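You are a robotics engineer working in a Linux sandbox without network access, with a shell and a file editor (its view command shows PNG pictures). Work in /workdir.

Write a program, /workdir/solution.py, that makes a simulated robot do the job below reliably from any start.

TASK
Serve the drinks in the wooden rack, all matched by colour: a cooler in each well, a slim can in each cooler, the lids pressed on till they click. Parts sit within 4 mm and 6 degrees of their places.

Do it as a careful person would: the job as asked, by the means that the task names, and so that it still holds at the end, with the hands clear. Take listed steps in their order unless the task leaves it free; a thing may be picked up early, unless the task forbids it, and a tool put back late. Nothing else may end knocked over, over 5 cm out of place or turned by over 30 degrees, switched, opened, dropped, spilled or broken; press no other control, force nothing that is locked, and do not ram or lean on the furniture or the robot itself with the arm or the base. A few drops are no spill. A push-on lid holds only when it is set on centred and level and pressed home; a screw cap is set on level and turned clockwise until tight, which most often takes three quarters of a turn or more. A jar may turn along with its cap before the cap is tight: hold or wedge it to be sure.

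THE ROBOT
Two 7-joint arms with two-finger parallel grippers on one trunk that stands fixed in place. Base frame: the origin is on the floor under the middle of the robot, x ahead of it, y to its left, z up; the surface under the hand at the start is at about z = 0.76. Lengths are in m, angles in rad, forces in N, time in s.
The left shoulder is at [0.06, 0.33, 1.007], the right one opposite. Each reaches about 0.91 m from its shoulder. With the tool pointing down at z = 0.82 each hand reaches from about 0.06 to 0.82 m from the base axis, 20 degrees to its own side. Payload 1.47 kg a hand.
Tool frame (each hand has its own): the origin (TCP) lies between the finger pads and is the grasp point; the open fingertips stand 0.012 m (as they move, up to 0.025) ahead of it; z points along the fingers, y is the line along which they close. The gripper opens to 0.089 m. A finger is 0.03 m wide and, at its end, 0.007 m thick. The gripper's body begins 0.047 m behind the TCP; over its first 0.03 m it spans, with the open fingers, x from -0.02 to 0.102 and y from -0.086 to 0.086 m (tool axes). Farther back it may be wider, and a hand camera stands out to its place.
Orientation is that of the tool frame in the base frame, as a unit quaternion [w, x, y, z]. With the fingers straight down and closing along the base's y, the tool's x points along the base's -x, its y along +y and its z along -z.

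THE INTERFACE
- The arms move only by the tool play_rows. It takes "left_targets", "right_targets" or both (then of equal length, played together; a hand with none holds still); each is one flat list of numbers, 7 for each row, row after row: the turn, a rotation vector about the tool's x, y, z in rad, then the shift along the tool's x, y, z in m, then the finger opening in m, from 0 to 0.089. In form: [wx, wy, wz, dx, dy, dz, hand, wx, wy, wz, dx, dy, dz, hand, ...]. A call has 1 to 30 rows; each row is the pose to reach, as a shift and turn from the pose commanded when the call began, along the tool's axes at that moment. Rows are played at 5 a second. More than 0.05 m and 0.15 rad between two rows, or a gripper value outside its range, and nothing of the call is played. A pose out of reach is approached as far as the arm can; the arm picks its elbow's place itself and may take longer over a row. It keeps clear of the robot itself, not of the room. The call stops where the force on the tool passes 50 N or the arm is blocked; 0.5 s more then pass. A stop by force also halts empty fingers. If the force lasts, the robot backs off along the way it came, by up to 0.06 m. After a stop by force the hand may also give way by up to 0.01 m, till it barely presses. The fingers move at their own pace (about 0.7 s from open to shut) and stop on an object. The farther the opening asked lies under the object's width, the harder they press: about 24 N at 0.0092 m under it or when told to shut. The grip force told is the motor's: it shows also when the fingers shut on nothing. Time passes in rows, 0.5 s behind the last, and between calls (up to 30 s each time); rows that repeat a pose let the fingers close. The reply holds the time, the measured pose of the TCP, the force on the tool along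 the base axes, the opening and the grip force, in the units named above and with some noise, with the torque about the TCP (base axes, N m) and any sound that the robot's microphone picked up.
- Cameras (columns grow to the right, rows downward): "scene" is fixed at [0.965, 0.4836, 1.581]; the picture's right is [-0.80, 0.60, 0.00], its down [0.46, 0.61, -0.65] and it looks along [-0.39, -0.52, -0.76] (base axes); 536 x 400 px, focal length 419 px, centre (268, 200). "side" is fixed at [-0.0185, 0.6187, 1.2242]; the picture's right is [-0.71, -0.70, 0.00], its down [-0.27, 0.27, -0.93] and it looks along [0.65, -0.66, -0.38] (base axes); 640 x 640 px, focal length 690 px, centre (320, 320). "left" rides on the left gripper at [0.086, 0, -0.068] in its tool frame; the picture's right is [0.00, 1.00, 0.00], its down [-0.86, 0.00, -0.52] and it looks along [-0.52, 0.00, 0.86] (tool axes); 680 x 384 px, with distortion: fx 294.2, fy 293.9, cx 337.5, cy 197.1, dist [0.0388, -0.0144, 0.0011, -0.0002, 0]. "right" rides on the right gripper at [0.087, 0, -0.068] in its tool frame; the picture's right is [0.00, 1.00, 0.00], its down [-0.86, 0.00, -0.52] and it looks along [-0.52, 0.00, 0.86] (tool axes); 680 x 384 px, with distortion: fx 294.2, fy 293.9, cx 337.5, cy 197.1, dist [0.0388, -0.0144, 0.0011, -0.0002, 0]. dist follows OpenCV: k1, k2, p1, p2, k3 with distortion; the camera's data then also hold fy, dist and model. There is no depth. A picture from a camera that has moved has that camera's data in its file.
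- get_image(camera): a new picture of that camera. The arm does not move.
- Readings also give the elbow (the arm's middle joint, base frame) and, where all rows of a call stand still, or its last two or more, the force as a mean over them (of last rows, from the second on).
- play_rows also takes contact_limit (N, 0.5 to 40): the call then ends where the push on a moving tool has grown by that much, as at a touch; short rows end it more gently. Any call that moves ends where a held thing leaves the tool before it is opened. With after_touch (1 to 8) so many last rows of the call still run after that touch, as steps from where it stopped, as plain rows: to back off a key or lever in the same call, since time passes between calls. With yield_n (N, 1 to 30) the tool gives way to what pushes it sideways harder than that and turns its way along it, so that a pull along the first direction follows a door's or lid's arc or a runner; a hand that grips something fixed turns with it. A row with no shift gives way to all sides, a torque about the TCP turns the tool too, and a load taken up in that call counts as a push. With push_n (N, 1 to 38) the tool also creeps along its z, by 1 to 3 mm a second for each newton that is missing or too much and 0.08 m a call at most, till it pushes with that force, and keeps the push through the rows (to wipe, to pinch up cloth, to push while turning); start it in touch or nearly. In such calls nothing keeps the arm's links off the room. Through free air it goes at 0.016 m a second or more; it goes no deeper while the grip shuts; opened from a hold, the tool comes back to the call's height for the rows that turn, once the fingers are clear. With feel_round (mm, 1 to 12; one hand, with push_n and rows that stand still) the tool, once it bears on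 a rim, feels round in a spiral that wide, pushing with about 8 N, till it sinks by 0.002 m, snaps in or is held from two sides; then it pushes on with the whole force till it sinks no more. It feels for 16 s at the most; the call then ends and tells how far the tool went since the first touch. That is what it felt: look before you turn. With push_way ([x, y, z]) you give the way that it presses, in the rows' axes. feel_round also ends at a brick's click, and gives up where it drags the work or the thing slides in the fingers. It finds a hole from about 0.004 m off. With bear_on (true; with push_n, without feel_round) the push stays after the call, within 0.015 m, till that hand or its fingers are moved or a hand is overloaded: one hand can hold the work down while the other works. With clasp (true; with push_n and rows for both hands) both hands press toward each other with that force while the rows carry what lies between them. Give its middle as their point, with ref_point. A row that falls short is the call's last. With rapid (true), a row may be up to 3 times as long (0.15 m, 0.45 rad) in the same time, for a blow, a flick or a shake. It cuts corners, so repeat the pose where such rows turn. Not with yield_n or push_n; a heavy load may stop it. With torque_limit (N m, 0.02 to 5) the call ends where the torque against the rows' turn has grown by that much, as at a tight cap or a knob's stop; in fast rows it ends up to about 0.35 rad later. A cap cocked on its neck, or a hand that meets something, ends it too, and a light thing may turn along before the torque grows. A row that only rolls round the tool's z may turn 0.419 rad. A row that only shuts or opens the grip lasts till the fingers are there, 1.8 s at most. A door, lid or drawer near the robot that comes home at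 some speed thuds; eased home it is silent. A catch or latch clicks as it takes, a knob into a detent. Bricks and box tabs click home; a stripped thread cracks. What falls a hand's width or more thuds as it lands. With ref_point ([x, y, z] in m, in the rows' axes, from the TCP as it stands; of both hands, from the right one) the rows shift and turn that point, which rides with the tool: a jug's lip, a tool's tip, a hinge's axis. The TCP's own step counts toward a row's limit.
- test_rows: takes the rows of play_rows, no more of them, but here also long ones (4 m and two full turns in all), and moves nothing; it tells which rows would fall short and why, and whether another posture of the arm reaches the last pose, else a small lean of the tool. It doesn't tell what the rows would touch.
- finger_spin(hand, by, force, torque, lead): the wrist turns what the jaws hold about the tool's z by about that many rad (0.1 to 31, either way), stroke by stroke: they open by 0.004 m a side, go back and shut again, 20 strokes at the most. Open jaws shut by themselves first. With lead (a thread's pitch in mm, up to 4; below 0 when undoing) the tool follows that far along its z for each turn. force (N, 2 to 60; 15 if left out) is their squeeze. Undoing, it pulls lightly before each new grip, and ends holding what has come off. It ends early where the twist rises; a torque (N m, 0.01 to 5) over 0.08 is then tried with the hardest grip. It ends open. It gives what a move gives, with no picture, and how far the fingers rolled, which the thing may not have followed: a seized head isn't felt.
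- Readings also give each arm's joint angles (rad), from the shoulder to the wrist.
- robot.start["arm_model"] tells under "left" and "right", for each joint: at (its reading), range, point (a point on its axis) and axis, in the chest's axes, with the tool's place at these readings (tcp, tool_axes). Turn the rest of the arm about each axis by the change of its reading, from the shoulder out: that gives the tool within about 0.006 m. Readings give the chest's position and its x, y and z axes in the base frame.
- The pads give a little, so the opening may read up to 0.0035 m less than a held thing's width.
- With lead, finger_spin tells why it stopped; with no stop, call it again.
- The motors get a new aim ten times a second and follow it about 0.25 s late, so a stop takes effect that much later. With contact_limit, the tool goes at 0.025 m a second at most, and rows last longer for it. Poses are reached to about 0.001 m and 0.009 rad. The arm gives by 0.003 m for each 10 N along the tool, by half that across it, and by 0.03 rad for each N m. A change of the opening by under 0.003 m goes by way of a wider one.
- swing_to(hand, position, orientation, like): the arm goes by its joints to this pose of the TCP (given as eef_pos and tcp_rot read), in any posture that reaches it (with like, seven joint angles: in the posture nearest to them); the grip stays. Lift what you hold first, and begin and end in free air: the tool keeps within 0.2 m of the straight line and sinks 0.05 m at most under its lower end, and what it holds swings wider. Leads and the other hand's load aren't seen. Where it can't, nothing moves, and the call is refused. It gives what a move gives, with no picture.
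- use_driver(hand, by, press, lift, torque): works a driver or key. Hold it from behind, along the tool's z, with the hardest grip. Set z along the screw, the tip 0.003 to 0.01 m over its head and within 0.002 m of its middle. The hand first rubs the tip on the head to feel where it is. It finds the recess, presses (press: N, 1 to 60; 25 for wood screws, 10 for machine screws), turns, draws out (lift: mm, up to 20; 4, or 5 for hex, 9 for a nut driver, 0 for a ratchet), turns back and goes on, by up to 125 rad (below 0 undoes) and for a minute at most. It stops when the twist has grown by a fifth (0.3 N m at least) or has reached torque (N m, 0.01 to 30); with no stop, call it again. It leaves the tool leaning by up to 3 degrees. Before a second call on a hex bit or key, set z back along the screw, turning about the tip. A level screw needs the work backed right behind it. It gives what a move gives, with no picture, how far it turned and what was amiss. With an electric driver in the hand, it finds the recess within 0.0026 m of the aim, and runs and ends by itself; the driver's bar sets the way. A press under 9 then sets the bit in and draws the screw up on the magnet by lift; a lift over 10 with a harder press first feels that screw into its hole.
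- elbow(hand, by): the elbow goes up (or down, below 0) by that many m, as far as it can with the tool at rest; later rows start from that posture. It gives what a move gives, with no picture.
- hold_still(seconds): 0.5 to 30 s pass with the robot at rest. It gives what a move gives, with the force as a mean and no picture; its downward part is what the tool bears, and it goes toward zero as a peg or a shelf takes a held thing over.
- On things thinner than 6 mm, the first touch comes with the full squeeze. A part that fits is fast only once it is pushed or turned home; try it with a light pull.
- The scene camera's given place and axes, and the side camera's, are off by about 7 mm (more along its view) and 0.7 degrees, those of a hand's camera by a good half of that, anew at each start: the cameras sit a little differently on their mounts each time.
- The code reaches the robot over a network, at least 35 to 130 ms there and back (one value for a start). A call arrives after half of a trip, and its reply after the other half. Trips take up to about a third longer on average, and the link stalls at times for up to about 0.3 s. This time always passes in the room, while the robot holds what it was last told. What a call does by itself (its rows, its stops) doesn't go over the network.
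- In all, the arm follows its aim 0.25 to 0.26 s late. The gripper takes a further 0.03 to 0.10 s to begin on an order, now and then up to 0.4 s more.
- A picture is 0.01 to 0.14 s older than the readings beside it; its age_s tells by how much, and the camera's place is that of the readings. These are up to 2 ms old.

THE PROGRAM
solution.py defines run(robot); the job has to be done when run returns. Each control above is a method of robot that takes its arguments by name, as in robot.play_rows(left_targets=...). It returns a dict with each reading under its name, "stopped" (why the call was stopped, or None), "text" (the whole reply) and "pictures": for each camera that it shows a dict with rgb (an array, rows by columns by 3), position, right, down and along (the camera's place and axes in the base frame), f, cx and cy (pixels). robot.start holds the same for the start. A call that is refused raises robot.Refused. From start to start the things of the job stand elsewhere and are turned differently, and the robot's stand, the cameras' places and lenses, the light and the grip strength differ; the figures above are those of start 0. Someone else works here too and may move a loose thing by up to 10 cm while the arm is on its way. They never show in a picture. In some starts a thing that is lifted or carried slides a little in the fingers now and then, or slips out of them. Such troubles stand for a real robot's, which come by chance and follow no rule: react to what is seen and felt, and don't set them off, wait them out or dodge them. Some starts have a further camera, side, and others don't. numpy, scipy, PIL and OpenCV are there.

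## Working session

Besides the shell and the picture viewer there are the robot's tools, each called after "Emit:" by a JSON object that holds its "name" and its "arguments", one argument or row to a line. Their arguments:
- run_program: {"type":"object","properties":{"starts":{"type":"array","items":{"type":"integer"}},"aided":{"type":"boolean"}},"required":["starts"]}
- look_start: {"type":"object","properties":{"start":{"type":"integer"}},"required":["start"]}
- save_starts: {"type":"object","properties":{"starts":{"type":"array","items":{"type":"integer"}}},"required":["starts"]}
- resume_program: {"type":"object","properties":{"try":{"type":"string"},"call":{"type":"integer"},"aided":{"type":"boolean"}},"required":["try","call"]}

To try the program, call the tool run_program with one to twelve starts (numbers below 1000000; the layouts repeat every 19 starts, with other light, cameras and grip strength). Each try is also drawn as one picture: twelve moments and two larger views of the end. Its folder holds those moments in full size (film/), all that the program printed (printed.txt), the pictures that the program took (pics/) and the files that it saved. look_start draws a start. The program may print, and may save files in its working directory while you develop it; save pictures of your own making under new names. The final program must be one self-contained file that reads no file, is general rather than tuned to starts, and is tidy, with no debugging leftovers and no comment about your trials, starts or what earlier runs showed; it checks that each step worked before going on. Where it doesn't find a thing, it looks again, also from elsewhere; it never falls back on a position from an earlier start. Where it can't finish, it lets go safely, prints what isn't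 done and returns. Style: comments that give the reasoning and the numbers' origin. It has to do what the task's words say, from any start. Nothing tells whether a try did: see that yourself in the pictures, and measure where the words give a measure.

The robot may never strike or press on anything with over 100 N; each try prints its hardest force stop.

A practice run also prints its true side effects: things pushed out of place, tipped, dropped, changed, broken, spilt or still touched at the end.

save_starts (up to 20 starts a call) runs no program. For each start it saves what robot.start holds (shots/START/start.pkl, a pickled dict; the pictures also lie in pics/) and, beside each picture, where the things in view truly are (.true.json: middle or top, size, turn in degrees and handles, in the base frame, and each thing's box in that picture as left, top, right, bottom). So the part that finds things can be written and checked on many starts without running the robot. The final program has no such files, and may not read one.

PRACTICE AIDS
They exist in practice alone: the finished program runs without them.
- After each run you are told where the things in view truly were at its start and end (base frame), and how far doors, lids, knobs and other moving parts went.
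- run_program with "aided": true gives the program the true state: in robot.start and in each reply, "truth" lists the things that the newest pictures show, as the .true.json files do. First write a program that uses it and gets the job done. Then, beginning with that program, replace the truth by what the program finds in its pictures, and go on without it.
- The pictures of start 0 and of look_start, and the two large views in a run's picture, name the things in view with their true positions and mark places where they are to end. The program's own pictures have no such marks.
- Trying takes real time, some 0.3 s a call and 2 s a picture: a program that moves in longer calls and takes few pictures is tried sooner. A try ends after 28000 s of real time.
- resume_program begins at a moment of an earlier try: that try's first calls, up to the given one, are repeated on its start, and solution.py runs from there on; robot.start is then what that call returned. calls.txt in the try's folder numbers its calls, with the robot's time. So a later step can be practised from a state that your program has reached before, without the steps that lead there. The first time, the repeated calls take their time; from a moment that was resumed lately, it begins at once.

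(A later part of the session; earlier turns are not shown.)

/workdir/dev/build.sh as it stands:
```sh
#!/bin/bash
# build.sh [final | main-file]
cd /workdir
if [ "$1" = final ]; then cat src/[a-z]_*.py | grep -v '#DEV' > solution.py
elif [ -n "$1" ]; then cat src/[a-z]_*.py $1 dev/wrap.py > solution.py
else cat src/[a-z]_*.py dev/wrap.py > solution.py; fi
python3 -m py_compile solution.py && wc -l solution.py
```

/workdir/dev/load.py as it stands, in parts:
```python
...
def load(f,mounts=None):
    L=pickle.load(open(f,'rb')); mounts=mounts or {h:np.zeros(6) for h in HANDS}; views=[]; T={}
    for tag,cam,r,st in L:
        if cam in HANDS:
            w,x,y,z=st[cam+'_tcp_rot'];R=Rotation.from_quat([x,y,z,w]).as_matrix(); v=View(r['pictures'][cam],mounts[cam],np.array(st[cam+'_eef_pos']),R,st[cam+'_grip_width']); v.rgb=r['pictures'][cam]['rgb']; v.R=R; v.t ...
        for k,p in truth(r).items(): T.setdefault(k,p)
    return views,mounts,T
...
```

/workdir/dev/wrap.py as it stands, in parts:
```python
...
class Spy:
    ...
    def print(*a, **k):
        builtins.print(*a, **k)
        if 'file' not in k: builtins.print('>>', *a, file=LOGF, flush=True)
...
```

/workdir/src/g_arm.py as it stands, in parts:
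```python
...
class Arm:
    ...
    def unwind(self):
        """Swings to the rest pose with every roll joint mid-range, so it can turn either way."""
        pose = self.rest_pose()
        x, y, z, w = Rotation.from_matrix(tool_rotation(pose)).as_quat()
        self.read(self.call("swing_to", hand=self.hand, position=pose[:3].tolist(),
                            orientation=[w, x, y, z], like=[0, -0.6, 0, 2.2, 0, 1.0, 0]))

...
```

View /workdir/runs/030_start304/film.png

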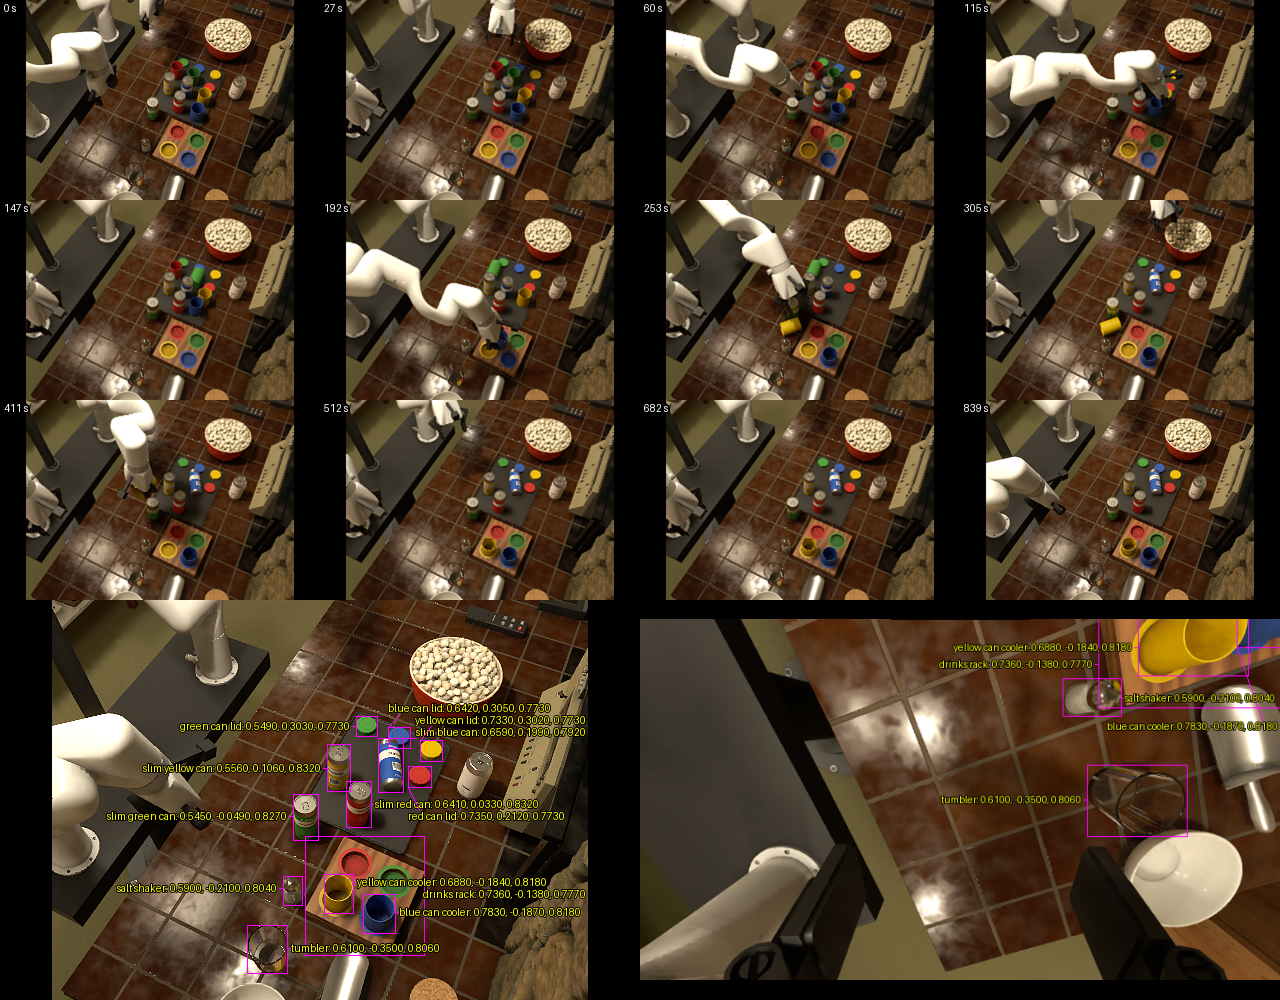

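```bash
cd /workdir; bash dev/build.sh final; grep -nE "say\(|TRUE|SPY|truth|dev limit" solution.py; cp solution.py dev/final_031.py
```

```text
1475 solution.py
```

Emit:
{"name": "run_program", "arguments": {
  "starts": [400,401,402,403,404,405,406,407,408,409]
}}

```text
start 400: the program ran to its end; ended at 753 s after 350 calls; force stops 0; side effects: none; picture: runs/031_start400/film.png
truly, at the start (base frame, m): drinks rack middle [0.745, -0.13, 0.777], turned -90.0 degrees; red can cooler middle [0.563, 0.205, 0.809], turned -90.0 degrees; slim red can middle [0.59, -0.057, 0.827], turned -74.0 degrees; yellow can cooler middle [0.747, 0.115, 0.809], turned -90.0 degrees; slim yellow can middle [0.563, 0.115, 0.832], turned -96.0 degrees; green can cooler middle [0.655, 0.205, 0.809], turned -90.0 degrees; slim green can middle [0.563, 0.025, 0.832], turned -82.0 degrees; blue can cooler middle [0.747, 0.025, 0.809], turned -90.0 degrees; slim blue can middle [0.655, 0.115, 0.832], turned -68.0 degrees; red can lid middle [0.747, 0.205, 0.773], turned -90.0 degrees; yellow can lid middle [0.747, 0.295, 0.773], turned -90.0 degrees; green can lid middle [0.563, 0.295, 0.773], turned -90.0 degrees; blue can lid middle [0.655, 0.295, 0.773], turned -90.0 degrees; serving tray middle [0.655, 0.16, 0.764], turned -90.0 degrees; salt shaker middle [0.59, -0.21, 0.804], turned -90.0 degrees
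truly, at the end (base frame, m): drinks rack middle [0.745, -0.13, 0.777], turned -90.0 degrees; red can cooler middle [0.697, -0.081, 0.818], turned -123.0 degrees; slim red can middle [0.698, -0.081, 0.846], turned -64.0 degrees; yellow can cooler middle [0.697, -0.178, 0.818], turned -81.0 degrees; slim yellow can middle [0.697, -0.178, 0.846], turned -124.0 degrees; green can cooler middle [0.793, -0.082, 0.818], turned -99.0 degrees; slim green can middle [0.793, -0.081, 0.846], turned -99.0 degrees; blue can cooler middle [0.793, -0.178, 0.818], turned -111.0 degrees; slim blue can middle [0.794, -0.178, 0.846], turned -93.0 degrees; red can lid middle [0.698, -0.081, 0.916], turned -120.0 degrees; yellow can lid middle [0.697, -0.178, 0.916], turned -163.0 degrees; green can lid middle [0.793, -0.081, 0.916], turned -123.0 degrees; blue can lid middle [0.794, -0.178, 0.916], turned -151.0 degrees; tumbler middle [0.61, -0.35, 0.806], turned -90.0 degrees; salt shaker middle [0.59, -0.21, 0.804], turned -90.0 degrees
truly, parts that move: orange can ring pull turns from 0 (shut) to 100 (open) degrees: -0 at the start, -0 to -0 on the way, -0 at the end; cassette slot flap turns from 0 (shut) to 90 (open) degrees: -0 at the start, -0 to -0 on the way, -0 at the end; sound switch slides from 0 (shut) to 7 (open) mm: 0 at the start, 0 to 0 on the way, 0 at the end; repeat switch slides from 0 (shut) to 7 (open) mm: 0 at the start, 0 to 0 on the way, 0 at the end
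Looking again: the blue cooler does not show where it should be.
All four drinks are served.

start 401: the program ran to its end; ended at 579 s after 280 calls; force stops 0; side effects: none; picture: runs/031_start401/film.png
truly, at the start (base frame, m): drinks rack middle [0.735, -0.188, 0.777], turned -91.0 degrees; red can cooler middle [0.535, 0.157, 0.809], turned -91.0 degrees; slim red can middle [0.625, -0.023, 0.832], turned -111.0 degrees; yellow can cooler middle [0.847, 0.043, 0.804], turned -84.0 degrees; slim yellow can middle [0.534, 0.067, 0.832], turned -97.0 degrees; green can cooler middle [0.627, 0.157, 0.809], turned -91.0 degrees; slim green can middle [0.533, -0.022, 0.832], turned -83.0 degrees; blue can cooler middle [0.72, 0.022, 0.809], turned -77.0 degrees; slim blue can middle [0.626, 0.067, 0.832], turned -69.0 degrees; red can lid middle [0.719, 0.156, 0.773], turned -91.0 degrees; yellow can lid middle [0.72, 0.246, 0.773], turned -91.0 degrees; green can lid middle [0.536, 0.247, 0.773], turned -91.0 degrees; blue can lid middle [0.628, 0.247, 0.773], turned -91.0 degrees; salt shaker middle [0.59, -0.26, 0.804], turned -90.0 degrees; tumbler middle [0.61, -0.4, 0.806], turned -90.0 degrees; serving tray middle [0.626, 0.112, 0.764], turned -91.0 degrees
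truly, at the end (base frame, m): drinks rack middle [0.735, -0.188, 0.777], turned -91.0 degrees; red can cooler middle [0.689, -0.139, 0.818], turned -157.0 degrees; slim red can middle [0.689, -0.14, 0.846], turned -137.0 degrees; yellow can cooler middle [0.686, -0.236, 0.818], turned -135.0 degrees; slim yellow can middle [0.686, -0.236, 0.846], turned -128.0 degrees; green can cooler middle [0.785, -0.142, 0.818], turned -124.0 degrees; slim green can middle [0.785, -0.142, 0.846], turned -109.0 degrees; blue can cooler middle [0.782, -0.238, 0.818], turned -98.0 degrees; slim blue can middle [0.782, -0.238, 0.846], turned -104.0 degrees; red can lid middle [0.689, -0.14, 0.916], turned -91.0 degrees; yellow can lid middle [0.686, -0.236, 0.916], turned -164.0 degrees; green can lid middle [0.785, -0.142, 0.916], turned -96.0 degrees; blue can lid middle [0.782, -0.238, 0.916], turned -106.0 degrees; salt shaker middle [0.59, -0.26, 0.804], turned -90.0 degrees; tumbler middle [0.61, -0.4, 0.806], turned -90.0 degrees
truly, parts that move: orange can ring pull turns from 0 (shut) to 100 (open) degrees: -0 at the start, -0 to -0 on the way, -0 at the end; cassette slot flap turns from 0 (shut) to 90 (open) degrees: -0 at the start, -0 to -0 on the way, -0 at the end; tracking knob turns from -90 (shut) to 90 (open) degrees: -0 at the start, -0 to -0 on the way, -0 at the end; sound switch slides from 0 (shut) to 7 (open) mm: 0 at the start, 0 to 0 on the way, 0 at the end; repeat switch slides from 0 (shut) to 7 (open) mm: 0 at the start, 0 to 0 on the way, 0 at the end; key lock switch slides from 0 (shut) to 7 (open) mm: 0 at the start, 0 to 0 on the way, 0 at the end; recorder record button slides from 0 (shut) to 2 (open) mm: -0 at the start, -0 to -0 on the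 way, -0 at the end
All four drinks are served.

start 402: the program ran to its end; ended at 714 s after 340 calls; force stops 0; side effects: none; picture: runs/031_start402/film.png
truly, at the start (base frame, m): drinks rack middle [0.739, -0.232, 0.777], turned -91.0 degrees; red can cooler middle [0.54, 0.116, 0.809], turned -91.0 degrees; slim red can middle [0.627, -0.066, 0.832], turned -111.0 degrees; yellow can cooler middle [0.721, 0.021, 0.809], turned -91.0 degrees; slim yellow can middle [0.537, 0.026, 0.832], turned -97.0 degrees; green can cooler middle [0.632, 0.114, 0.809], turned -91.0 degrees; slim green can middle [0.535, -0.064, 0.832], turned -83.0 degrees; blue can cooler middle [0.887, 0.012, 0.804], turned 170.0 degrees; slim blue can middle [0.629, 0.024, 0.832], turned -69.0 degrees; red can lid middle [0.724, 0.111, 0.773], turned -91.0 degrees; yellow can lid middle [0.726, 0.201, 0.773], turned -91.0 degrees; green can lid middle [0.542, 0.206, 0.773], turned -91.0 degrees; blue can lid middle [0.634, 0.204, 0.773], turned -91.0 degrees; salt shaker middle [0.59, -0.31, 0.804], turned -90.0 degrees; tumbler middle [0.61, -0.45, 0.806], turned -90.0 degrees; serving tray middle [0.631, 0.069, 0.764], turned -91.0 degrees
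truly, at the end (base frame, m): drinks rack middle [0.739, -0.233, 0.777], turned -92.0 degrees; red can cooler middle [0.693, -0.183, 0.818], turned -152.0 degrees; slim red can middle [0.693, -0.183, 0.846], turned -138.0 degrees; yellow can cooler middle [0.69, -0.28, 0.818], turned -122.0 degrees; slim yellow can middle [0.691, -0.281, 0.846], turned -127.0 degrees; green can cooler middle [0.789, -0.186, 0.818], turned -125.0 degrees; slim green can middle [0.79, -0.186, 0.846], turned -117.0 degrees; blue can cooler middle [0.786, -0.284, 0.818], turned 86.0 degrees; slim blue can middle [0.787, -0.284, 0.846], turned -113.0 degrees; red can lid middle [0.693, -0.183, 0.916], turned -97.0 degrees; yellow can lid middle [0.691, -0.281, 0.916], turned -103.0 degrees; green can lid middle [0.79, -0.186, 0.916], turned -120.0 degrees; blue can lid middle [0.787, -0.284, 0.916], turned -116.0 degrees; salt shaker middle [0.59, -0.31, 0.804], turned -90.0 degrees; tumbler middle [0.61, -0.45, 0.806], turned -90.0 degrees
truly, parts that move: orange can ring pull turns from 0 (shut) to 100 (open) degrees: -0 at the start, -0 to -0 on the way, -0 at the end; cassette slot flap turns from 0 (shut) to 90 (open) degrees: -0 at the start, -0 to -0 on the way, -0 at the end; tracking knob turns from -90 (shut) to 90 (open) degrees: -0 at the start, -0 to -0 on the way, -0 at the end; television power button slides from 0 (shut) to 3 (open) mm: -0 at the start, -0 to -0 on the way, -0 at the end; recorder record button slides from 0 (shut) to 2 (open) mm: -0 at the start, -0 to -0 on the way, -0 at the end; sound switch slides from 0 (shut) to 7 (open) mm: 0 at the start, 0 to 0 on the way, 0 at the end; repeat switch slides from 0 (shut) to 7 (open) mm: 0 at the start, 0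 to 0 on the way, 0 at the end; key lock switch slides from 0 (shut) to 7 (open) mm: 0 at the start, 0 to 0 on the way, 0 at the end
Looking again: the green lid does not show where it should be.
All four drinks are served.

start 403: the program ran to its end; ended at 709 s after 331 calls; force stops 0; side effects: none; picture: runs/031_start403/film.png
truly, at the start (base frame, m): drinks rack middle [0.734, -0.023, 0.777], turned -91.0 degrees; red can cooler middle [0.557, 0.317, 0.809], turned -89.0 degrees; slim red can middle [0.651, 0.138, 0.832], turned -109.0 degrees; yellow can cooler middle [0.742, 0.229, 0.809], turned -89.0 degrees; slim yellow can middle [0.558, 0.227, 0.832], turned -95.0 degrees; green can cooler middle [0.649, 0.318, 0.809], turned -89.0 degrees; slim green can middle [0.546, 0.124, 0.832], turned -8.0 degrees; blue can cooler middle [0.743, 0.139, 0.809], turned -89.0 degrees; slim blue can middle [0.65, 0.228, 0.832], turned -67.0 degrees; red can lid middle [0.741, 0.319, 0.773], turned -89.0 degrees; yellow can lid middle [0.74, 0.409, 0.773], turned -89.0 degrees; green can lid middle [0.556, 0.407, 0.773], turned -89.0 degrees; blue can lid middle [0.648, 0.408, 0.773], turned -89.0 degrees; salt shaker middle [0.59, -0.11, 0.804], turned -90.0 degrees; serving tray middle [0.65, 0.273, 0.764], turned -89.0 degrees; tumbler middle [0.61, -0.25, 0.806], turned -90.0 degrees
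truly, at the end (base frame, m): drinks rack middle [0.734, -0.023, 0.777], turned -91.0 degrees; red can cooler middle [0.686, 0.026, 0.818], turned -91.0 degrees; slim red can middle [0.686, 0.026, 0.846], turned -111.0 degrees; yellow can cooler middle [0.686, -0.071, 0.818], turned -113.0 degrees; slim yellow can middle [0.686, -0.07, 0.846], turned -106.0 degrees; green can cooler middle [0.784, 0.024, 0.818], turned -81.0 degrees; slim green can middle [0.784, 0.024, 0.846], turned -31.0 degrees; blue can cooler middle [0.781, -0.072, 0.818], turned -24.0 degrees; slim blue can middle [0.781, -0.071, 0.846], turned -76.0 degrees; red can lid middle [0.686, 0.026, 0.916], turned -99.0 degrees; yellow can lid middle [0.686, -0.07, 0.916], turned 172.0 degrees; green can lid middle [0.784, 0.024, 0.916], turned -91.0 degrees; blue can lid middle [0.781, -0.071, 0.916], turned -144.0 degrees; tumbler middle [0.61, -0.25, 0.806], turned -90.0 degrees
truly, parts that move: orange can ring pull turns from 0 (shut) to 100 (open) degrees: -0 at the start, -0 to -0 on the way, -0 at the end; cassette slot flap turns from 0 (shut) to 90 (open) degrees: -0 at the start, -0 to -0 on the way, -0 at the end; sound switch slides from 0 (shut) to 7 (open) mm: 0 at the start, 0 to 0 on the way, 0 at the end; television power button slides from 0 (shut) to 3 (open) mm: -0 at the start, -0 to -0 on the way, -0 at the end; repeat switch slides from 0 (shut) to 7 (open) mm: 0 at the start, 0 to 0 on the way, 0 at the end
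Looking again: the blue lid does not show where it should be.
All four drinks are served.

start 404: the program ran to its end; ended at 878 s after 422 calls; force stops 0; side effects: none; picture: runs/031_start404/film.png
truly, at the start (base frame, m): drinks rack middle [0.755, -0.188, 0.777], turned -91.0 degrees; red can cooler middle [0.546, 0.167, 0.809], turned -90.0 degrees; slim red can middle [0.677, -0.02, 0.832], turned -103.0 degrees; yellow can cooler middle [0.73, 0.076, 0.809], turned -90.0 degrees; slim yellow can middle [0.54, 0.093, 0.832], turned -85.0 degrees; green can cooler middle [0.638, 0.166, 0.809], turned -90.0 degrees; slim green can middle [0.546, -0.013, 0.832], turned -82.0 degrees; blue can cooler middle [0.846, 0.012, 0.804], turned 141.0 degrees; slim blue can middle [0.638, 0.076, 0.832], turned -68.0 degrees; red can lid middle [0.73, 0.166, 0.773], turned -90.0 degrees; yellow can lid middle [0.73, 0.256, 0.773], turned -90.0 degrees; green can lid middle [0.546, 0.257, 0.773], turned -90.0 degrees; blue can lid middle [0.638, 0.256, 0.773], turned -90.0 degrees; salt shaker middle [0.59, -0.26, 0.804], turned -90.0 degrees; tumbler middle [0.61, -0.4, 0.806], turned -90.0 degrees
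truly, at the end (base frame, m): drinks rack middle [0.755, -0.188, 0.777], turned -91.0 degrees; red can cooler middle [0.708, -0.14, 0.818], turned -112.0 degrees; slim red can middle [0.708, -0.14, 0.846], turned -80.0 degrees; yellow can cooler middle [0.707, -0.235, 0.818], turned -128.0 degrees; slim yellow can middle [0.706, -0.235, 0.846], turned -115.0 degrees; green can cooler middle [0.804, -0.141, 0.818], turned -124.0 degrees; slim green can middle [0.805, -0.141, 0.846], turned -93.0 degrees; blue can cooler middle [0.802, -0.237, 0.818], turned 147.0 degrees; slim blue can middle [0.803, -0.237, 0.846], turned -92.0 degrees; red can lid middle [0.708, -0.14, 0.916], turned -82.0 degrees; yellow can lid middle [0.706, -0.235, 0.916], turned -114.0 degrees; green can lid middle [0.805, -0.141, 0.916], turned -88.0 degrees; blue can lid middle [0.803, -0.237, 0.916], turned -125.0 degrees; salt shaker middle [0.59, -0.26, 0.804], turned -90.0 degrees; tumbler middle [0.61, -0.4, 0.806], turned -90.0 degrees
truly, parts that move: selector second input button slides from 0 (shut) to 3 (open) mm: -0 at the start, -0 to -0 on the way, -0 at the end; selector third input button slides from 0 (shut) to 3 (open) mm: -0 at the start, -0 to -0 on the way, -0 at the end; selector sixth input button slides from 0 (shut) to 3 (open) mm: -0 at the start, -0 to -0 on the way, -0 at the end; orange can ring pull turns from 0 (shut) to 100 (open) degrees: -0 at the start, -0 to -0 on the way, -0 at the end; selector fifth input button slides from 0 (shut) to 3 (open) mm: -0 at the start, -0 to -0 on the way, -0 at the end; cassette slot flap turns from 0 (shut) to 90 (open) degrees: -0 at the start, -0 to -0 on the way, -0 at the end; television power button slides from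 0 (shut) to 3 (open) mm: -0 at the start, -0 to -0 on the way, -0 at the end; recorder record button slides from 0 (shut) to 2 (open) mm: -0 at the start, -0 to -0 on the way, -0 at the end
Looking again: the right hand lost what it held.
Looking again: the yellow lid does not show where it should be.
Looking again: no picture shows the green cooler or the green well.
All four drinks are served.

start 405: the program ran to its end; ended at 701 s after 341 calls; force stops 0; side effects: none; picture: runs/031_start405/film.png
truly, at the start (base frame, m): drinks rack middle [0.742, -0.235, 0.777], turned -91.0 degrees; red can cooler middle [0.563, 0.105, 0.809], turned -90.0 degrees; slim red can middle [0.655, -0.075, 0.832], turned -110.0 degrees; yellow can cooler middle [0.863, 0.0, 0.804], turned 64.0 degrees; slim yellow can middle [0.563, 0.015, 0.832], turned -96.0 degrees; green can cooler middle [0.644, 0.105, 0.809], turned -168.0 degrees; slim green can middle [0.563, -0.075, 0.832], turned -82.0 degrees; blue can cooler middle [0.747, -0.075, 0.809], turned -90.0 degrees; slim blue can middle [0.655, 0.015, 0.832], turned -68.0 degrees; red can lid middle [0.733, 0.122, 0.773], turned -93.0 degrees; yellow can lid middle [0.747, 0.195, 0.773], turned -90.0 degrees; green can lid middle [0.563, 0.195, 0.773], turned -90.0 degrees; blue can lid middle [0.644, 0.195, 0.773], turned 20.0 degrees; salt shaker middle [0.59, -0.31, 0.804], turned -90.0 degrees; tumbler middle [0.61, -0.45, 0.806], turned -90.0 degrees; serving tray middle [0.655, 0.06, 0.764], turned -90.0 degrees
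truly, at the end (base frame, m): drinks rack middle [0.742, -0.235, 0.777], turned -91.0 degrees; red can cooler middle [0.695, -0.185, 0.818], turned -162.0 degrees; slim red can middle [0.695, -0.185, 0.846], turned -128.0 degrees; yellow can cooler middle [0.694, -0.282, 0.818], turned 69.0 degrees; slim yellow can middle [0.695, -0.282, 0.846], turned -125.0 degrees; green can cooler middle [0.791, -0.187, 0.818], turned -135.0 degrees; slim green can middle [0.792, -0.188, 0.846], turned -106.0 degrees; blue can cooler middle [0.79, -0.284, 0.818], turned -92.0 degrees; slim blue can middle [0.79, -0.283, 0.846], turned -109.0 degrees; red can lid middle [0.695, -0.185, 0.916], turned -144.0 degrees; yellow can lid middle [0.695, -0.282, 0.916], turned 148.0 degrees; green can lid middle [0.792, -0.188, 0.916], turned -103.0 degrees; blue can lid middle [0.79, -0.283, 0.916], turned 12.0 degrees; salt shaker middle [0.59, -0.31, 0.804], turned -90.0 degrees; tumbler middle [0.61, -0.45, 0.806], turned -90.0 degrees
truly, parts that move: orange can ring pull turns from 0 (shut) to 100 (open) degrees: -0 at the start, -0 to -0 on the way, -0 at the end; tracking knob turns from -90 (shut) to 90 (open) degrees: -0 at the start, -0 to -0 on the way, -0 at the end; cassette slot flap turns from 0 (shut) to 90 (open) degrees: -0 at the start, -0 to -0 on the way, -0 at the end; sound switch slides from 0 (shut) to 7 (open) mm: 0 at the start, 0 to 0 on the way, 0 at the end; repeat switch slides from 0 (shut) to 7 (open) mm: 0 at the start, 0 to 0 on the way, 0 at the end; key lock switch slides from 0 (shut) to 7 (open) mm: 0 at the start, 0 to 0 on the way, 0 at the end; recorder record button slides from 0 (shut) to 2 (open) mm: -0 at the start, -0 to -0 on the way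, -0 at the end
Looking again: the blue cooler does not show where it should be.
All four drinks are served.

start 406: the program ran to its end; ended at 578 s after 276 calls; force stops 0; side effects: none; picture: runs/031_start406/film.png
truly, at the start (base frame, m): drinks rack middle [0.728, -0.188, 0.777], turned -89.0 degrees; red can cooler middle [0.563, 0.155, 0.809], turned -90.0 degrees; slim red can middle [0.655, -0.025, 0.832], turned -110.0 degrees; yellow can cooler middle [0.747, 0.065, 0.809], turned -90.0 degrees; slim yellow can middle [0.582, 0.061, 0.832], turned -91.0 degrees; green can cooler middle [0.655, 0.155, 0.809], turned -90.0 degrees; slim green can middle [0.545, -0.039, 0.832], turned 135.0 degrees; blue can cooler middle [0.874, -0.017, 0.804], turned -136.0 degrees; slim blue can middle [0.655, 0.065, 0.832], turned -68.0 degrees; red can lid middle [0.747, 0.155, 0.773], turned -90.0 degrees; yellow can lid middle [0.747, 0.245, 0.773], turned -90.0 degrees; green can lid middle [0.563, 0.245, 0.773], turned -90.0 degrees; blue can lid middle [0.655, 0.245, 0.773], turned -90.0 degrees; salt shaker middle [0.59, -0.26, 0.804], turned -90.0 degrees; tumbler middle [0.61, -0.4, 0.806], turned -90.0 degrees; serving tray middle [0.655, 0.11, 0.764], turned -90.0 degrees
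truly, at the end (base frame, m): drinks rack middle [0.728, -0.189, 0.777], turned -89.0 degrees; red can cooler middle [0.679, -0.143, 0.818], turned -94.0 degrees; slim red can middle [0.679, -0.143, 0.846], turned -135.0 degrees; yellow can cooler middle [0.681, -0.238, 0.818], turned -127.0 degrees; slim yellow can middle [0.681, -0.238, 0.846], turned -119.0 degrees; green can cooler middle [0.776, -0.141, 0.818], turned -122.0 degrees; slim green can middle [0.776, -0.141, 0.846], turned 133.0 degrees; blue can cooler middle [0.777, -0.236, 0.818], turned -125.0 degrees; slim blue can middle [0.776, -0.236, 0.846], turned -65.0 degrees; red can lid middle [0.679, -0.143, 0.916], turned -91.0 degrees; yellow can lid middle [0.681, -0.238, 0.916], turned -171.0 degrees; green can lid middle [0.776, -0.141, 0.916], turned -109.0 degrees; blue can lid middle [0.776, -0.236, 0.916], turned -119.0 degrees; salt shaker middle [0.59, -0.26, 0.804], turned -90.0 degrees; tumbler middle [0.61, -0.4, 0.806], turned -90.0 degrees
truly, parts that move: orange can ring pull turns from 0 (shut) to 100 (open) degrees: -0 at the start, -0 to -0 on the way, -0 at the end; cassette slot flap turns from 0 (shut) to 90 (open) degrees: -0 at the start, -0 to -0 on the way, -0 at the end; tracking knob turns from -90 (shut) to 90 (open) degrees: -0 at the start, -0 to -0 on the way, -0 at the end; key lock switch slides from 0 (shut) to 7 (open) mm: 0 at the start, 0 to 0 on the way, 0 at the end; television power button slides from 0 (shut) to 3 (open) mm: -0 at the start, -0 to -0 on the way, -0 at the end; recorder record button slides from 0 (shut) to 2 (open) mm: -0 at the start, -0 to -0 on the way, -0 at the end
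All four drinks are served.

start 407: the program ran to its end; ended at 647 s after 322 calls; force stops 0; side effects: none; picture: runs/031_start407/film.png
truly, at the start (base frame, m): drinks rack middle [0.745, -0.23, 0.777], turned -90.0 degrees; red can cooler middle [0.546, 0.109, 0.809], turned -88.0 degrees; slim red can middle [0.644, -0.068, 0.832], turned -108.0 degrees; yellow can cooler middle [0.733, 0.025, 0.809], turned -88.0 degrees; slim yellow can middle [0.549, 0.019, 0.832], turned -94.0 degrees; green can cooler middle [0.638, 0.112, 0.809], turned -88.0 degrees; slim green can middle [0.557, -0.157, 0.827], turned -153.0 degrees; blue can cooler middle [0.736, -0.065, 0.809], turned -88.0 degrees; slim blue can middle [0.641, 0.022, 0.832], turned -66.0 degrees; red can lid middle [0.732, 0.12, 0.773], turned -63.0 degrees; yellow can lid middle [0.727, 0.205, 0.773], turned -88.0 degrees; green can lid middle [0.543, 0.199, 0.773], turned -88.0 degrees; blue can lid middle [0.635, 0.202, 0.773], turned -88.0 degrees; salt shaker middle [0.59, -0.31, 0.804], turned -90.0 degrees; serving tray middle [0.639, 0.067, 0.764], turned -88.0 degrees; tumbler middle [0.61, -0.45, 0.806], turned -90.0 degrees
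truly, at the end (base frame, m): drinks rack middle [0.745, -0.23, 0.777], turned -90.0 degrees; red can cooler middle [0.698, -0.183, 0.818], turned -157.0 degrees; slim red can middle [0.698, -0.183, 0.846], turned -127.0 degrees; yellow can cooler middle [0.698, -0.278, 0.818], turned -126.0 degrees; slim yellow can middle [0.698, -0.278, 0.846], turned -125.0 degrees; green can cooler middle [0.794, -0.182, 0.818], turned -136.0 degrees; slim green can middle [0.794, -0.183, 0.846], turned -160.0 degrees; blue can cooler middle [0.794, -0.278, 0.818], turned -121.0 degrees; slim blue can middle [0.794, -0.278, 0.846], turned -108.0 degrees; red can lid middle [0.698, -0.183, 0.916], turned -101.0 degrees; yellow can lid middle [0.698, -0.278, 0.916], turned -100.0 degrees; green can lid middle [0.794, -0.183, 0.916], turned -102.0 degrees; blue can lid middle [0.794, -0.278, 0.916], turned -97.0 degrees; salt shaker middle [0.59, -0.31, 0.804], turned -90.0 degrees; tumbler middle [0.61, -0.45, 0.806], turned -90.0 degrees
truly, parts that move: selector third input button slides from 0 (shut) to 3 (open) mm: -0 at the start, -0 to -0 on the way, -0 at the end; selector fourth input button slides from 0 (shut) to 3 (open) mm: -0 at the start, -0 to -0 on the way, -0 at the end; selector fifth input button slides from 0 (shut) to 3 (open) mm: -0 at the start, -0 to -0 on the way, -0 at the end; orange can ring pull turns from 0 (shut) to 100 (open) degrees: -0 at the start, -0 to -0 on the way, -0 at the end; selector sixth input button slides from 0 (shut) to 3 (open) mm: -0 at the start, -0 to -0 on the way, -0 at the end; cassette slot flap turns from 0 (shut) to 90 (open) degrees: -0 at the start, -0 to -0 on the way, -0 at the end; television power button slides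 from 0 (shut) to 3 (open) mm: -0 at the start, -0 to -0 on the way, -0 at the end
Looking again: the red lid does not show where it should be.
All four drinks are served.

start 408: the program ran to its end; ended at 784 s after 351 calls; force stops 0; side effects: none; picture: runs/031_start408/film.png
truly, at the start (base frame, m): drinks rack middle [0.745, -0.18, 0.777], turned -90.0 degrees; red can cooler middle [0.563, 0.155, 0.809], turned -90.0 degrees; slim red can middle [0.655, -0.025, 0.832], turned -110.0 degrees; yellow can cooler middle [0.747, 0.065, 0.809], turned -90.0 degrees; slim yellow can middle [0.563, 0.065, 0.832], turned -96.0 degrees; green can cooler middle [0.646, 0.153, 0.809], turned 70.0 degrees; slim green can middle [0.563, -0.025, 0.832], turned -82.0 degrees; blue can cooler middle [0.747, -0.025, 0.809], turned -90.0 degrees; slim blue can middle [0.655, 0.065, 0.832], turned -68.0 degrees; red can lid middle [0.747, 0.155, 0.773], turned -90.0 degrees; yellow can lid middle [0.747, 0.245, 0.773], turned -90.0 degrees; green can lid middle [0.534, 0.329, 0.768], turned 62.0 degrees; blue can lid middle [0.655, 0.245, 0.773], turned -90.0 degrees; salt shaker middle [0.59, -0.26, 0.804], turned -90.0 degrees; serving tray middle [0.655, 0.11, 0.764], turned -90.0 degrees; tumbler middle [0.61, -0.4, 0.806], turned -90.0 degrees
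truly, at the end (base frame, m): drinks rack middle [0.745, -0.18, 0.777], turned -90.0 degrees; red can cooler middle [0.698, -0.132, 0.818], turned -80.0 degrees; slim red can middle [0.698, -0.132, 0.846], turned -90.0 degrees; yellow can cooler middle [0.698, -0.229, 0.818], turned -126.0 degrees; slim yellow can middle [0.698, -0.228, 0.846], turned -123.0 degrees; green can cooler middle [0.794, -0.133, 0.818], turned 23.0 degrees; slim green can middle [0.794, -0.132, 0.846], turned -136.0 degrees; blue can cooler middle [0.794, -0.229, 0.818], turned -119.0 degrees; slim blue can middle [0.794, -0.228, 0.846], turned -108.0 degrees; red can lid middle [0.698, -0.132, 0.916], turned -89.0 degrees; yellow can lid middle [0.698, -0.228, 0.916], turned -168.0 degrees; green can lid middle [0.794, -0.132, 0.916], turned 36.0 degrees; blue can lid middle [0.794, -0.228, 0.916], turned -71.0 degrees; salt shaker middle [0.59, -0.26, 0.804], turned -90.0 degrees; tumbler middle [0.61, -0.4, 0.806], turned -90.0 degrees
truly, parts that move: selector second input button slides from 0 (shut) to 3 (open) mm: -0 at the start, -0 to -0 on the way, -0 at the end; selector third input button slides from 0 (shut) to 3 (open) mm: -0 at the start, -0 to -0 on the way, -0 at the end; selector sixth input button slides from 0 (shut) to 3 (open) mm: -0 at the start, -0 to -0 on the way, -0 at the end; selector fifth input button slides from 0 (shut) to 3 (open) mm: -0 at the start, -0 to -0 on the way, -0 at the end; orange can ring pull turns from 0 (shut) to 100 (open) degrees: -0 at the start, -0 to -0 on the way, -0 at the end; sound switch slides from 0 (shut) to 7 (open) mm: 0 at the start, 0 to 0 on the way, 0 at the end; repeat switch slides from 0 (shut) to 7 (open) mm: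 0 at the start, 0 to 0 on the way, 0 at the end; key lock switch slides from 0 (shut) to 7 (open) mm: 0 at the start, 0 to 0 on the way, 0 at the end
Looking again: the blue lid did not go home.
All four drinks are served.

start 409: the program ran to its end; ended at 556 s after 270 calls; force stops 0; side effects: none; picture: runs/031_start409/film.png
truly, at the start (base frame, m): drinks rack middle [0.755, -0.237, 0.777], turned -88.0 degrees; red can cooler middle [0.54, 0.108, 0.809], turned -91.0 degrees; slim red can middle [0.63, -0.073, 0.832], turned -111.0 degrees; yellow can cooler middle [0.723, 0.016, 0.809], turned -91.0 degrees; slim yellow can middle [0.539, 0.018, 0.832], turned -97.0 degrees; green can cooler middle [0.632, 0.107, 0.809], turned -91.0 degrees; slim green can middle [0.539, -0.141, 0.827], turned 68.0 degrees; blue can cooler middle [0.722, -0.074, 0.809], turned -91.0 degrees; slim blue can middle [0.647, 0.017, 0.832], turned 79.0 degrees; red can lid middle [0.724, 0.106, 0.773], turned -91.0 degrees; yellow can lid middle [0.734, 0.186, 0.773], turned -11.0 degrees; green can lid middle [0.531, 0.186, 0.773], turned 73.0 degrees; blue can lid middle [0.633, 0.197, 0.773], turned -91.0 degrees; serving tray middle [0.632, 0.062, 0.764], turned -91.0 degrees; salt shaker middle [0.59, -0.31, 0.804], turned -90.0 degrees; tumbler middle [0.61, -0.45, 0.806], turned -90.0 degrees
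truly, at the end (base frame, m): drinks rack middle [0.753, -0.24, 0.777], turned -87.0 degrees; red can cooler middle [0.702, -0.195, 0.818], turned -136.0 degrees; slim red can middle [0.702, -0.195, 0.846], turned -131.0 degrees; yellow can cooler middle [0.708, -0.291, 0.818], turned -130.0 degrees; slim yellow can middle [0.708, -0.291, 0.846], turned -129.0 degrees; green can cooler middle [0.799, -0.19, 0.818], turned -71.0 degrees; slim green can middle [0.799, -0.19, 0.846], turned 58.0 degrees; blue can cooler middle [0.803, -0.286, 0.818], turned -122.0 degrees; slim blue can middle [0.803, -0.286, 0.846], turned 44.0 degrees; red can lid middle [0.702, -0.195, 0.916], turned -134.0 degrees; yellow can lid middle [0.708, -0.291, 0.916], turned -24.0 degrees; green can lid middle [0.799, -0.19, 0.916], turned 44.0 degrees; blue can lid middle [0.803, -0.286, 0.916], turned -107.0 degrees; salt shaker middle [0.59, -0.31, 0.804], turned -90.0 degrees; tumbler middle [0.61, -0.45, 0.806], turned -90.0 degrees
truly, parts that move: selector tape button slides from 0 (shut) to 3 (open) mm: -0 at the start, -0 to -0 on the way, -0 at the end; selector second input button slides from 0 (shut) to 3 (open) mm: -0 at the start, -0 to -0 on the way, -0 at the end; selector fifth input button slides from 0 (shut) to 3 (open) mm: -0 at the start, -0 to -0 on the way, -0 at the end; selector fourth input button slides from 0 (shut) to 3 (open) mm: -0 at the start, -0 to -0 on the way, -0 at the end; orange can ring pull turns from 0 (shut) to 100 (open) degrees: -0 at the start, -0 to -0 on the way, -0 at the end; selector sixth input button slides from 0 (shut) to 3 (open) mm: -0 at the start, -0 to -0 on the way, -0 at the end; cassette slot flap turns from 0 (shut) to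 90 (open) degrees: -0 at the start, -0 to -0 on the way, -0 at the end; sound switch slides from 0 (shut) to 7 (open) mm: 0 at the start, 0 to 0 on the way, 0 at the end
All four drinks are served.
```

```bash
cd /workdir; ls runs/031_start408 runs/031_start408/pics | head -30; head -c 1500 runs/031_start408/calls.txt; echo; grep -n -iE "push_n|feel|click|snap|left the tool" runs/031_start408/calls.txt | cut -c1-260 | tail -40
```

```text
runs/031_start408:
calls.txt
film
film.png
pics
printed.txt
solution.py

runs/031_start408/pics:
000_left.json
000_left.png
000_right.json
000_right.png
000_scene.json
000_scene.png
000_side.json
000_side.png
005_left.json
005_left.png
007_left.json
007_left.png
010_left.json
010_left.png
012_left.json
012_left.png
015_left.json
015_left.png
017_left.json
017_left.png
019_left.json
1 3.6 s swing_to
2 7.0 s swing_to
3 8.5 s play_rows
4 8.7 s get_image
5 10.9 s play_rows
6 11.1 s get_image
7 13.8 s play_rows
8 13.9 s get_image
9 16.4 s play_rows
10 16.6 s get_image
11 19.7 s play_rows
12 19.9 s get_image
13 22.4 s play_rows
14 22.5 s get_image
15 24.6 s play_rows
16 24.8 s get_image
17 28.3 s play_rows
18 28.4 s get_image
19 32.1 s play_rows
20 32.3 s get_image
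21 34.8 s play_rows
22 35.0 s get_image
23 37.7 s play_rows
24 37.9 s get_image
25 42.2 s play_rows
26 43.9 s play_rows
27 44.0 s get_image
28 46.4 s play_rows
29 46.5 s get_image
30 49.2 s play_rows
31 49.4 s get_image
32 51.9 s play_rows
33 52.1 s get_image
34 55.1 s play_rows
35 55.3 s get_image
36 57.8 s play_rows
37 58.0 s get_image
38 60.1 s play_rows
39 60.2 s get_image
40 63.7 s play_rows
41 63.9 s get_image
42 67.6 s play_rows
43 67.8 s get_image
44 70.2 s play_rows
45 70.4 s get_image
46 73.1 s play_rows
47 73.3 s get_image
48 107.4 s play_rows
49 107.6 s get_image
50 109.7 s play_rows
51 113.6 s play_rows
52 113.7 s get_image
53 116.2 s play_rows
54 116.3 s get_image
55 117.4 s play_rows
56 121.5 s play_rows
57 121.7 s get_image
58 123.6 s play_rows
59 125.5 s play_rows
60 127.7 s play_rows
61 129.4 s play_rows
62 131.7 s play_rows
63 133.9 s play_rows
64 134.1 s get_image
65 141.2 s play_rows
66 141.3 s get_image
67 143.2 s play_rows
68 147.2 s play_rows
69 147.3 s get_image
70 150.1 s play_rows
71 150.3 s get_image
72 151.3 s play_rows
73 158.3 s play_rows
74 158.4 s get_image
75 160.4
```

```bash
cd /workdir; sed -n '225,351p' runs/031_start408/calls.txt | awk '{printf "%s:%s%s ", $1,$2,substr($4,1,1)}'; echo; ls runs/031_start408/pics/*.png | sed 's/.*\///' | tail -60 | tr '\n' ' '; cat dev/mont.py
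```

```text
225:500.2p 226:502.4h 227:503.9p 228:505.6h 229:511.3p 230:519.6p 231:521.4p 232:522.4p 233:523.9p 234:526.7p 235:526.9g 236:528.6h 237:529.5p 238:530.4p 239:534.6p 240:536.1p 241:536.3g 242:538.5p 243:538.7g 244:541.4p 245:541.5g 246:544.0p 247:544.1g 248:547.2p 249:547.4g 250:549.9p 251:550.3g 252:552.3p 253:552.5g 254:556.0p 255:556.1g 256:559.8p 257:559.9g 258:562.4p 259:562.6g 260:565.2p 261:565.4g 262:569.7p 263:571.1p 264:571.3g 265:573.6p 266:573.7g 267:576.4p 268:576.6g 269:579.0p 270:579.2g 271:582.3p 272:582.5g 273:585.0p 274:585.2g 275:587.3p 276:587.4g 277:590.9p 278:591.0g 279:594.7p 280:594.9g 281:597.4p 282:597.5g 283:600.2p 284:600.3g 285:628.6p 286:628.8g 287:630.9p 288:637.8p 289:638.0g 290:639.8p 291:640.0g 292:641.3p 293:647.7p 294:647.9g 295:649.8p 296:651.0p 297:654.6p 298:655.7p 299:657.2p 300:659.2p 301:659.4g 302:664.2p 303:668.8p 304:669.0g 305:671.1p 306:677.8p 307:678.0g 308:679.7p 309:679.9g 310:681.0p 311:686.6p 312:686.8g 313:688.5p 314:689.7p 315:693.5p 316:694.6p 317:696.0p 318:697.9p 319:698.0g 320:702.7p 321:702.9g 322:704.4p 323:711.2p 324:711.4g 325:713.2p 326:713.4g 327:714.6p 328:718.9p 329:723.0p 330:723.1g 331:725.0p 332:726.6p 333:730.2p 334:731.7p 335:733.9p 336:735.6p 337:735.7g 338:742.2p 339:746.7p 340:746.9g 341:751.3p 342:755.4p 343:755.6g 344:759.7p 345:764.7p 346:764.9g 347:769.8p 348:774.6p 349:774.7g 350:779.5p 351:784.2s 
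190_right.png 193_right.png 196_right.png 204_right.png 206_right.png 209_right.png 211_right.png 215_right.png 222_right.png 225_right.png 228_right.png 230_right.png 234_right.png 242_right.png 244_right.png 248_right.png 250_right.png 254_right.png 274_right.png 280_left.png 282_left.png 284_left.png 286_left.png 288_left.png 290_left.png 293_left.png 295_left.png 297_left.png 299_left.png 301_left.png 304_right.png 306_right.png 308_right.png 310_right.png 313_right.png 315_right.png 317_right.png 319_right.png 321_right.png 323_right.png 325_right.png 328_right.png 331_right.png 333_right.png 336_right.png 343_right.png 347_left.png 350_left.png 352_left.png 355_left.png 362_left.png 365_left.png 368_left.png 370_left.png 374_left.png 381_left.png 385_right.png 388_right.png 391_right.png 394_right.png import pickle, sys, numpy as np, cv2
# mont.py run i j k ... : montage of logged pictures (gamma lifted); crop with C=1
import os
L=pickle.load(open(f'/workdir/runs/{sys.argv[1]}/log.pkl','rb'))
ims=[]
for i in map(int,sys.argv[2:]):
    tag,cam,r,st=L[i]; im=r['pictures'][cam]['rgb']
    im=im[:,120:560] if cam in('left','right') and os.environ.get('C') else im
    W=440 if os.environ.get('C') else 680
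    out=np.zeros((384,W,3),np.uint8); im=im[:384,:W]; out[:im.shape[0],:im.shape[1]]=((im/255.)**0.65*255)
    cv2.putText(out,f'{i} {cam}',(5,15),0,0.5,(255,255,255)); ims.append(out)
n=3 if os.environ.get('C') else 2
while len(ims)%n: ims.append(ims[0]*0)
cv2.imwrite('/workdir/dev/a.png',np.vstack([np.hstack(ims[i:i+n]) for i in range(0,len(ims),n)])[...,::-1])
```

```bash
cd /workdir; sed -n '175,226p' runs/031_start408/calls.txt | awk '{printf "%s:%s%s ", $1,$2,substr($4,1,1)}'; cat > dev/pm.py <<'E'
import sys, cv2, numpy as np, json
run=sys.argv[1]; ims=[]
import glob
for n in sys.argv[2:]:
    f=glob.glob(f'/workdir/runs/{run}/pics/{int(n):03d}_*.png')[0]
    im=cv2.imread(f); im=((im/255.)**0.7*255).astype(np.uint8)
    out=np.zeros((384,680,3),np.uint8); im=im[:384,:680]; out[:im.shape[0],:im.shape[1]]=im
    j=json.load(open(f[:-3]+'json'))
    cv2.putText(out,f.split('/')[-1]+' '+str(np.round(j['position'],3)),(5,15),0,0.5,(255,255,255)); ims.append(out)
while len(ims)%2: ims.append(ims[0]*0)
cv2.imwrite('/workdir/dev/a.png',np.vstack([np.hstack(ims[i:i+2]) for i in range(0,len(ims),2)]))
E
python3 dev/pm.py 031_start408 242 244 248 250 254 274
```

```text
175:378.8p 176:378.9g 177:381.9p 178:382.0g 179:383.3p 180:387.8p 181:388.0g 182:389.9p 183:392.5p 184:397.9p 185:399.4p 186:402.2p 187:404.3p 188:404.5g 189:409.9p 190:410.1g 191:411.8p 192:418.8p 193:418.9g 194:420.7p 195:420.9g 196:421.9p 197:426.8p 198:431.2p 199:431.4g 200:433.3p 201:434.5p 202:438.2p 203:439.3p 204:440.7p 205:442.6p 206:442.7g 207:447.6p 208:447.7g 209:449.4p 210:456.3p 211:456.4g 212:458.2p 213:458.4g 214:459.5p 215:464.5p 216:469.6p 217:469.7g 218:471.4p 219:472.6p 220:476.4p 221:477.7p 222:479.4p 223:496.6p 224:498.3p 225:500.2p 226:502.4h 
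```

View /workdir/dev/a.png

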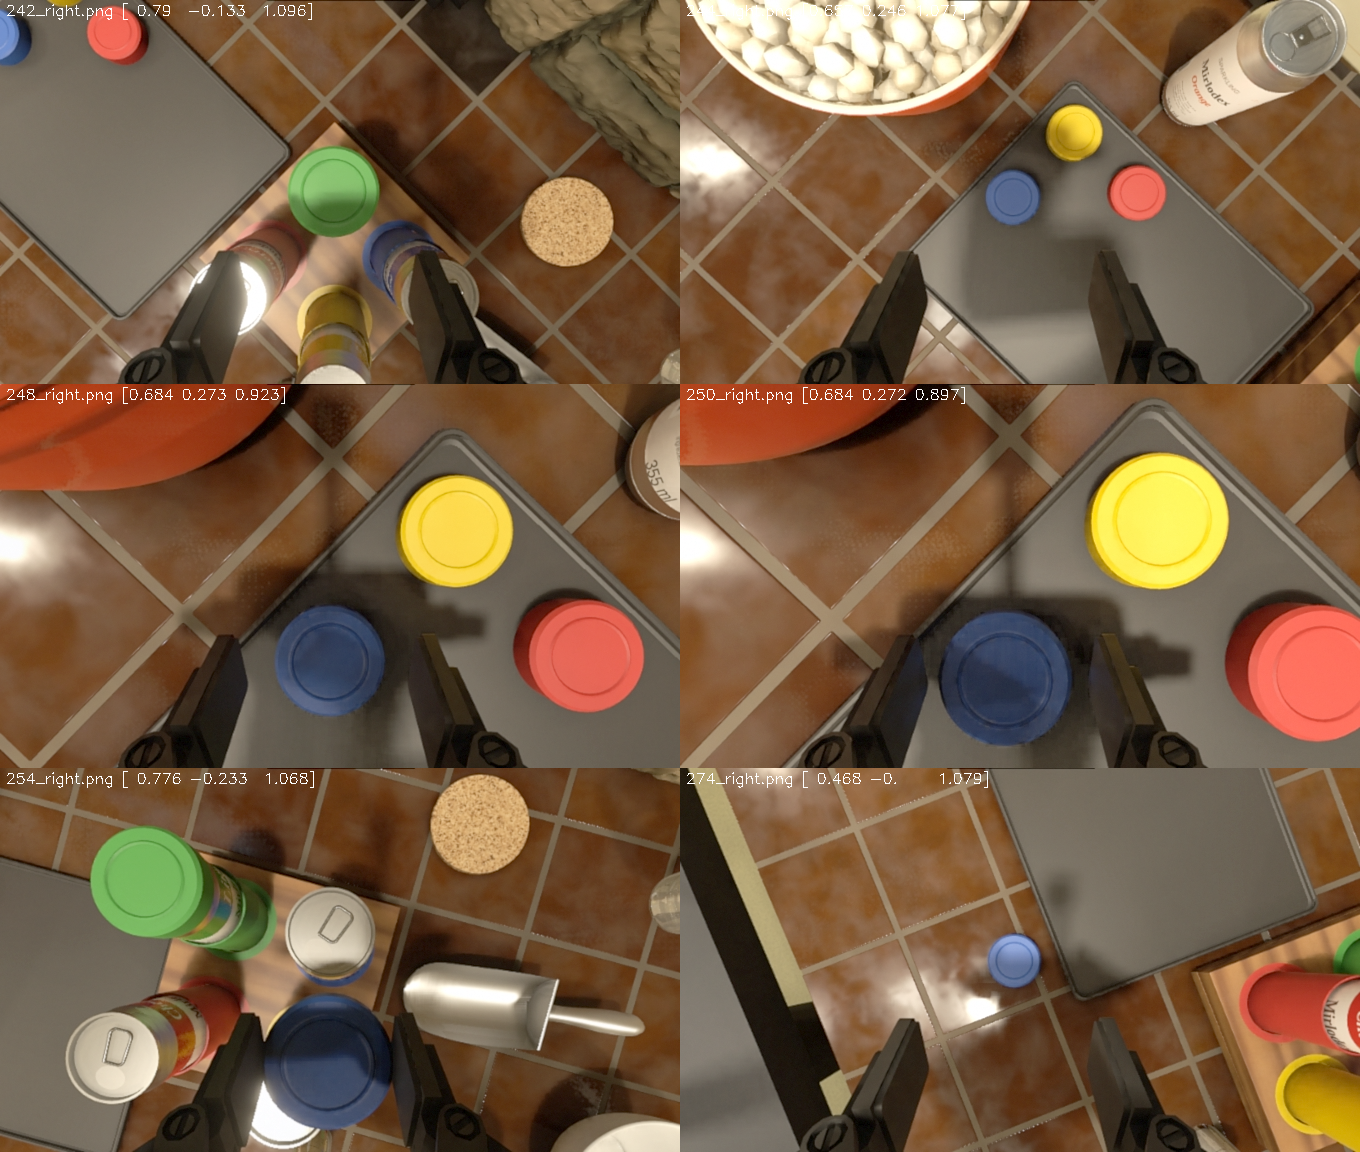

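```bash
cd /workdir; cat > dev/m_peek.py <<'E'


def run(robot):
    for hand in ("right",):
        r = robot.hold_still(seconds=0.5)
        r2 = robot.get_image(camera=hand)
        r3 = robot.get_image(camera="scene")
        print(r["text"])
        for t in r2["truth"]:
            if "blue" in t["name"]: print({k: v for k, v in t.items() if k != "box"})
E
bash dev/build.sh dev/m_peek.py
```

```text
1561 solution.py
```

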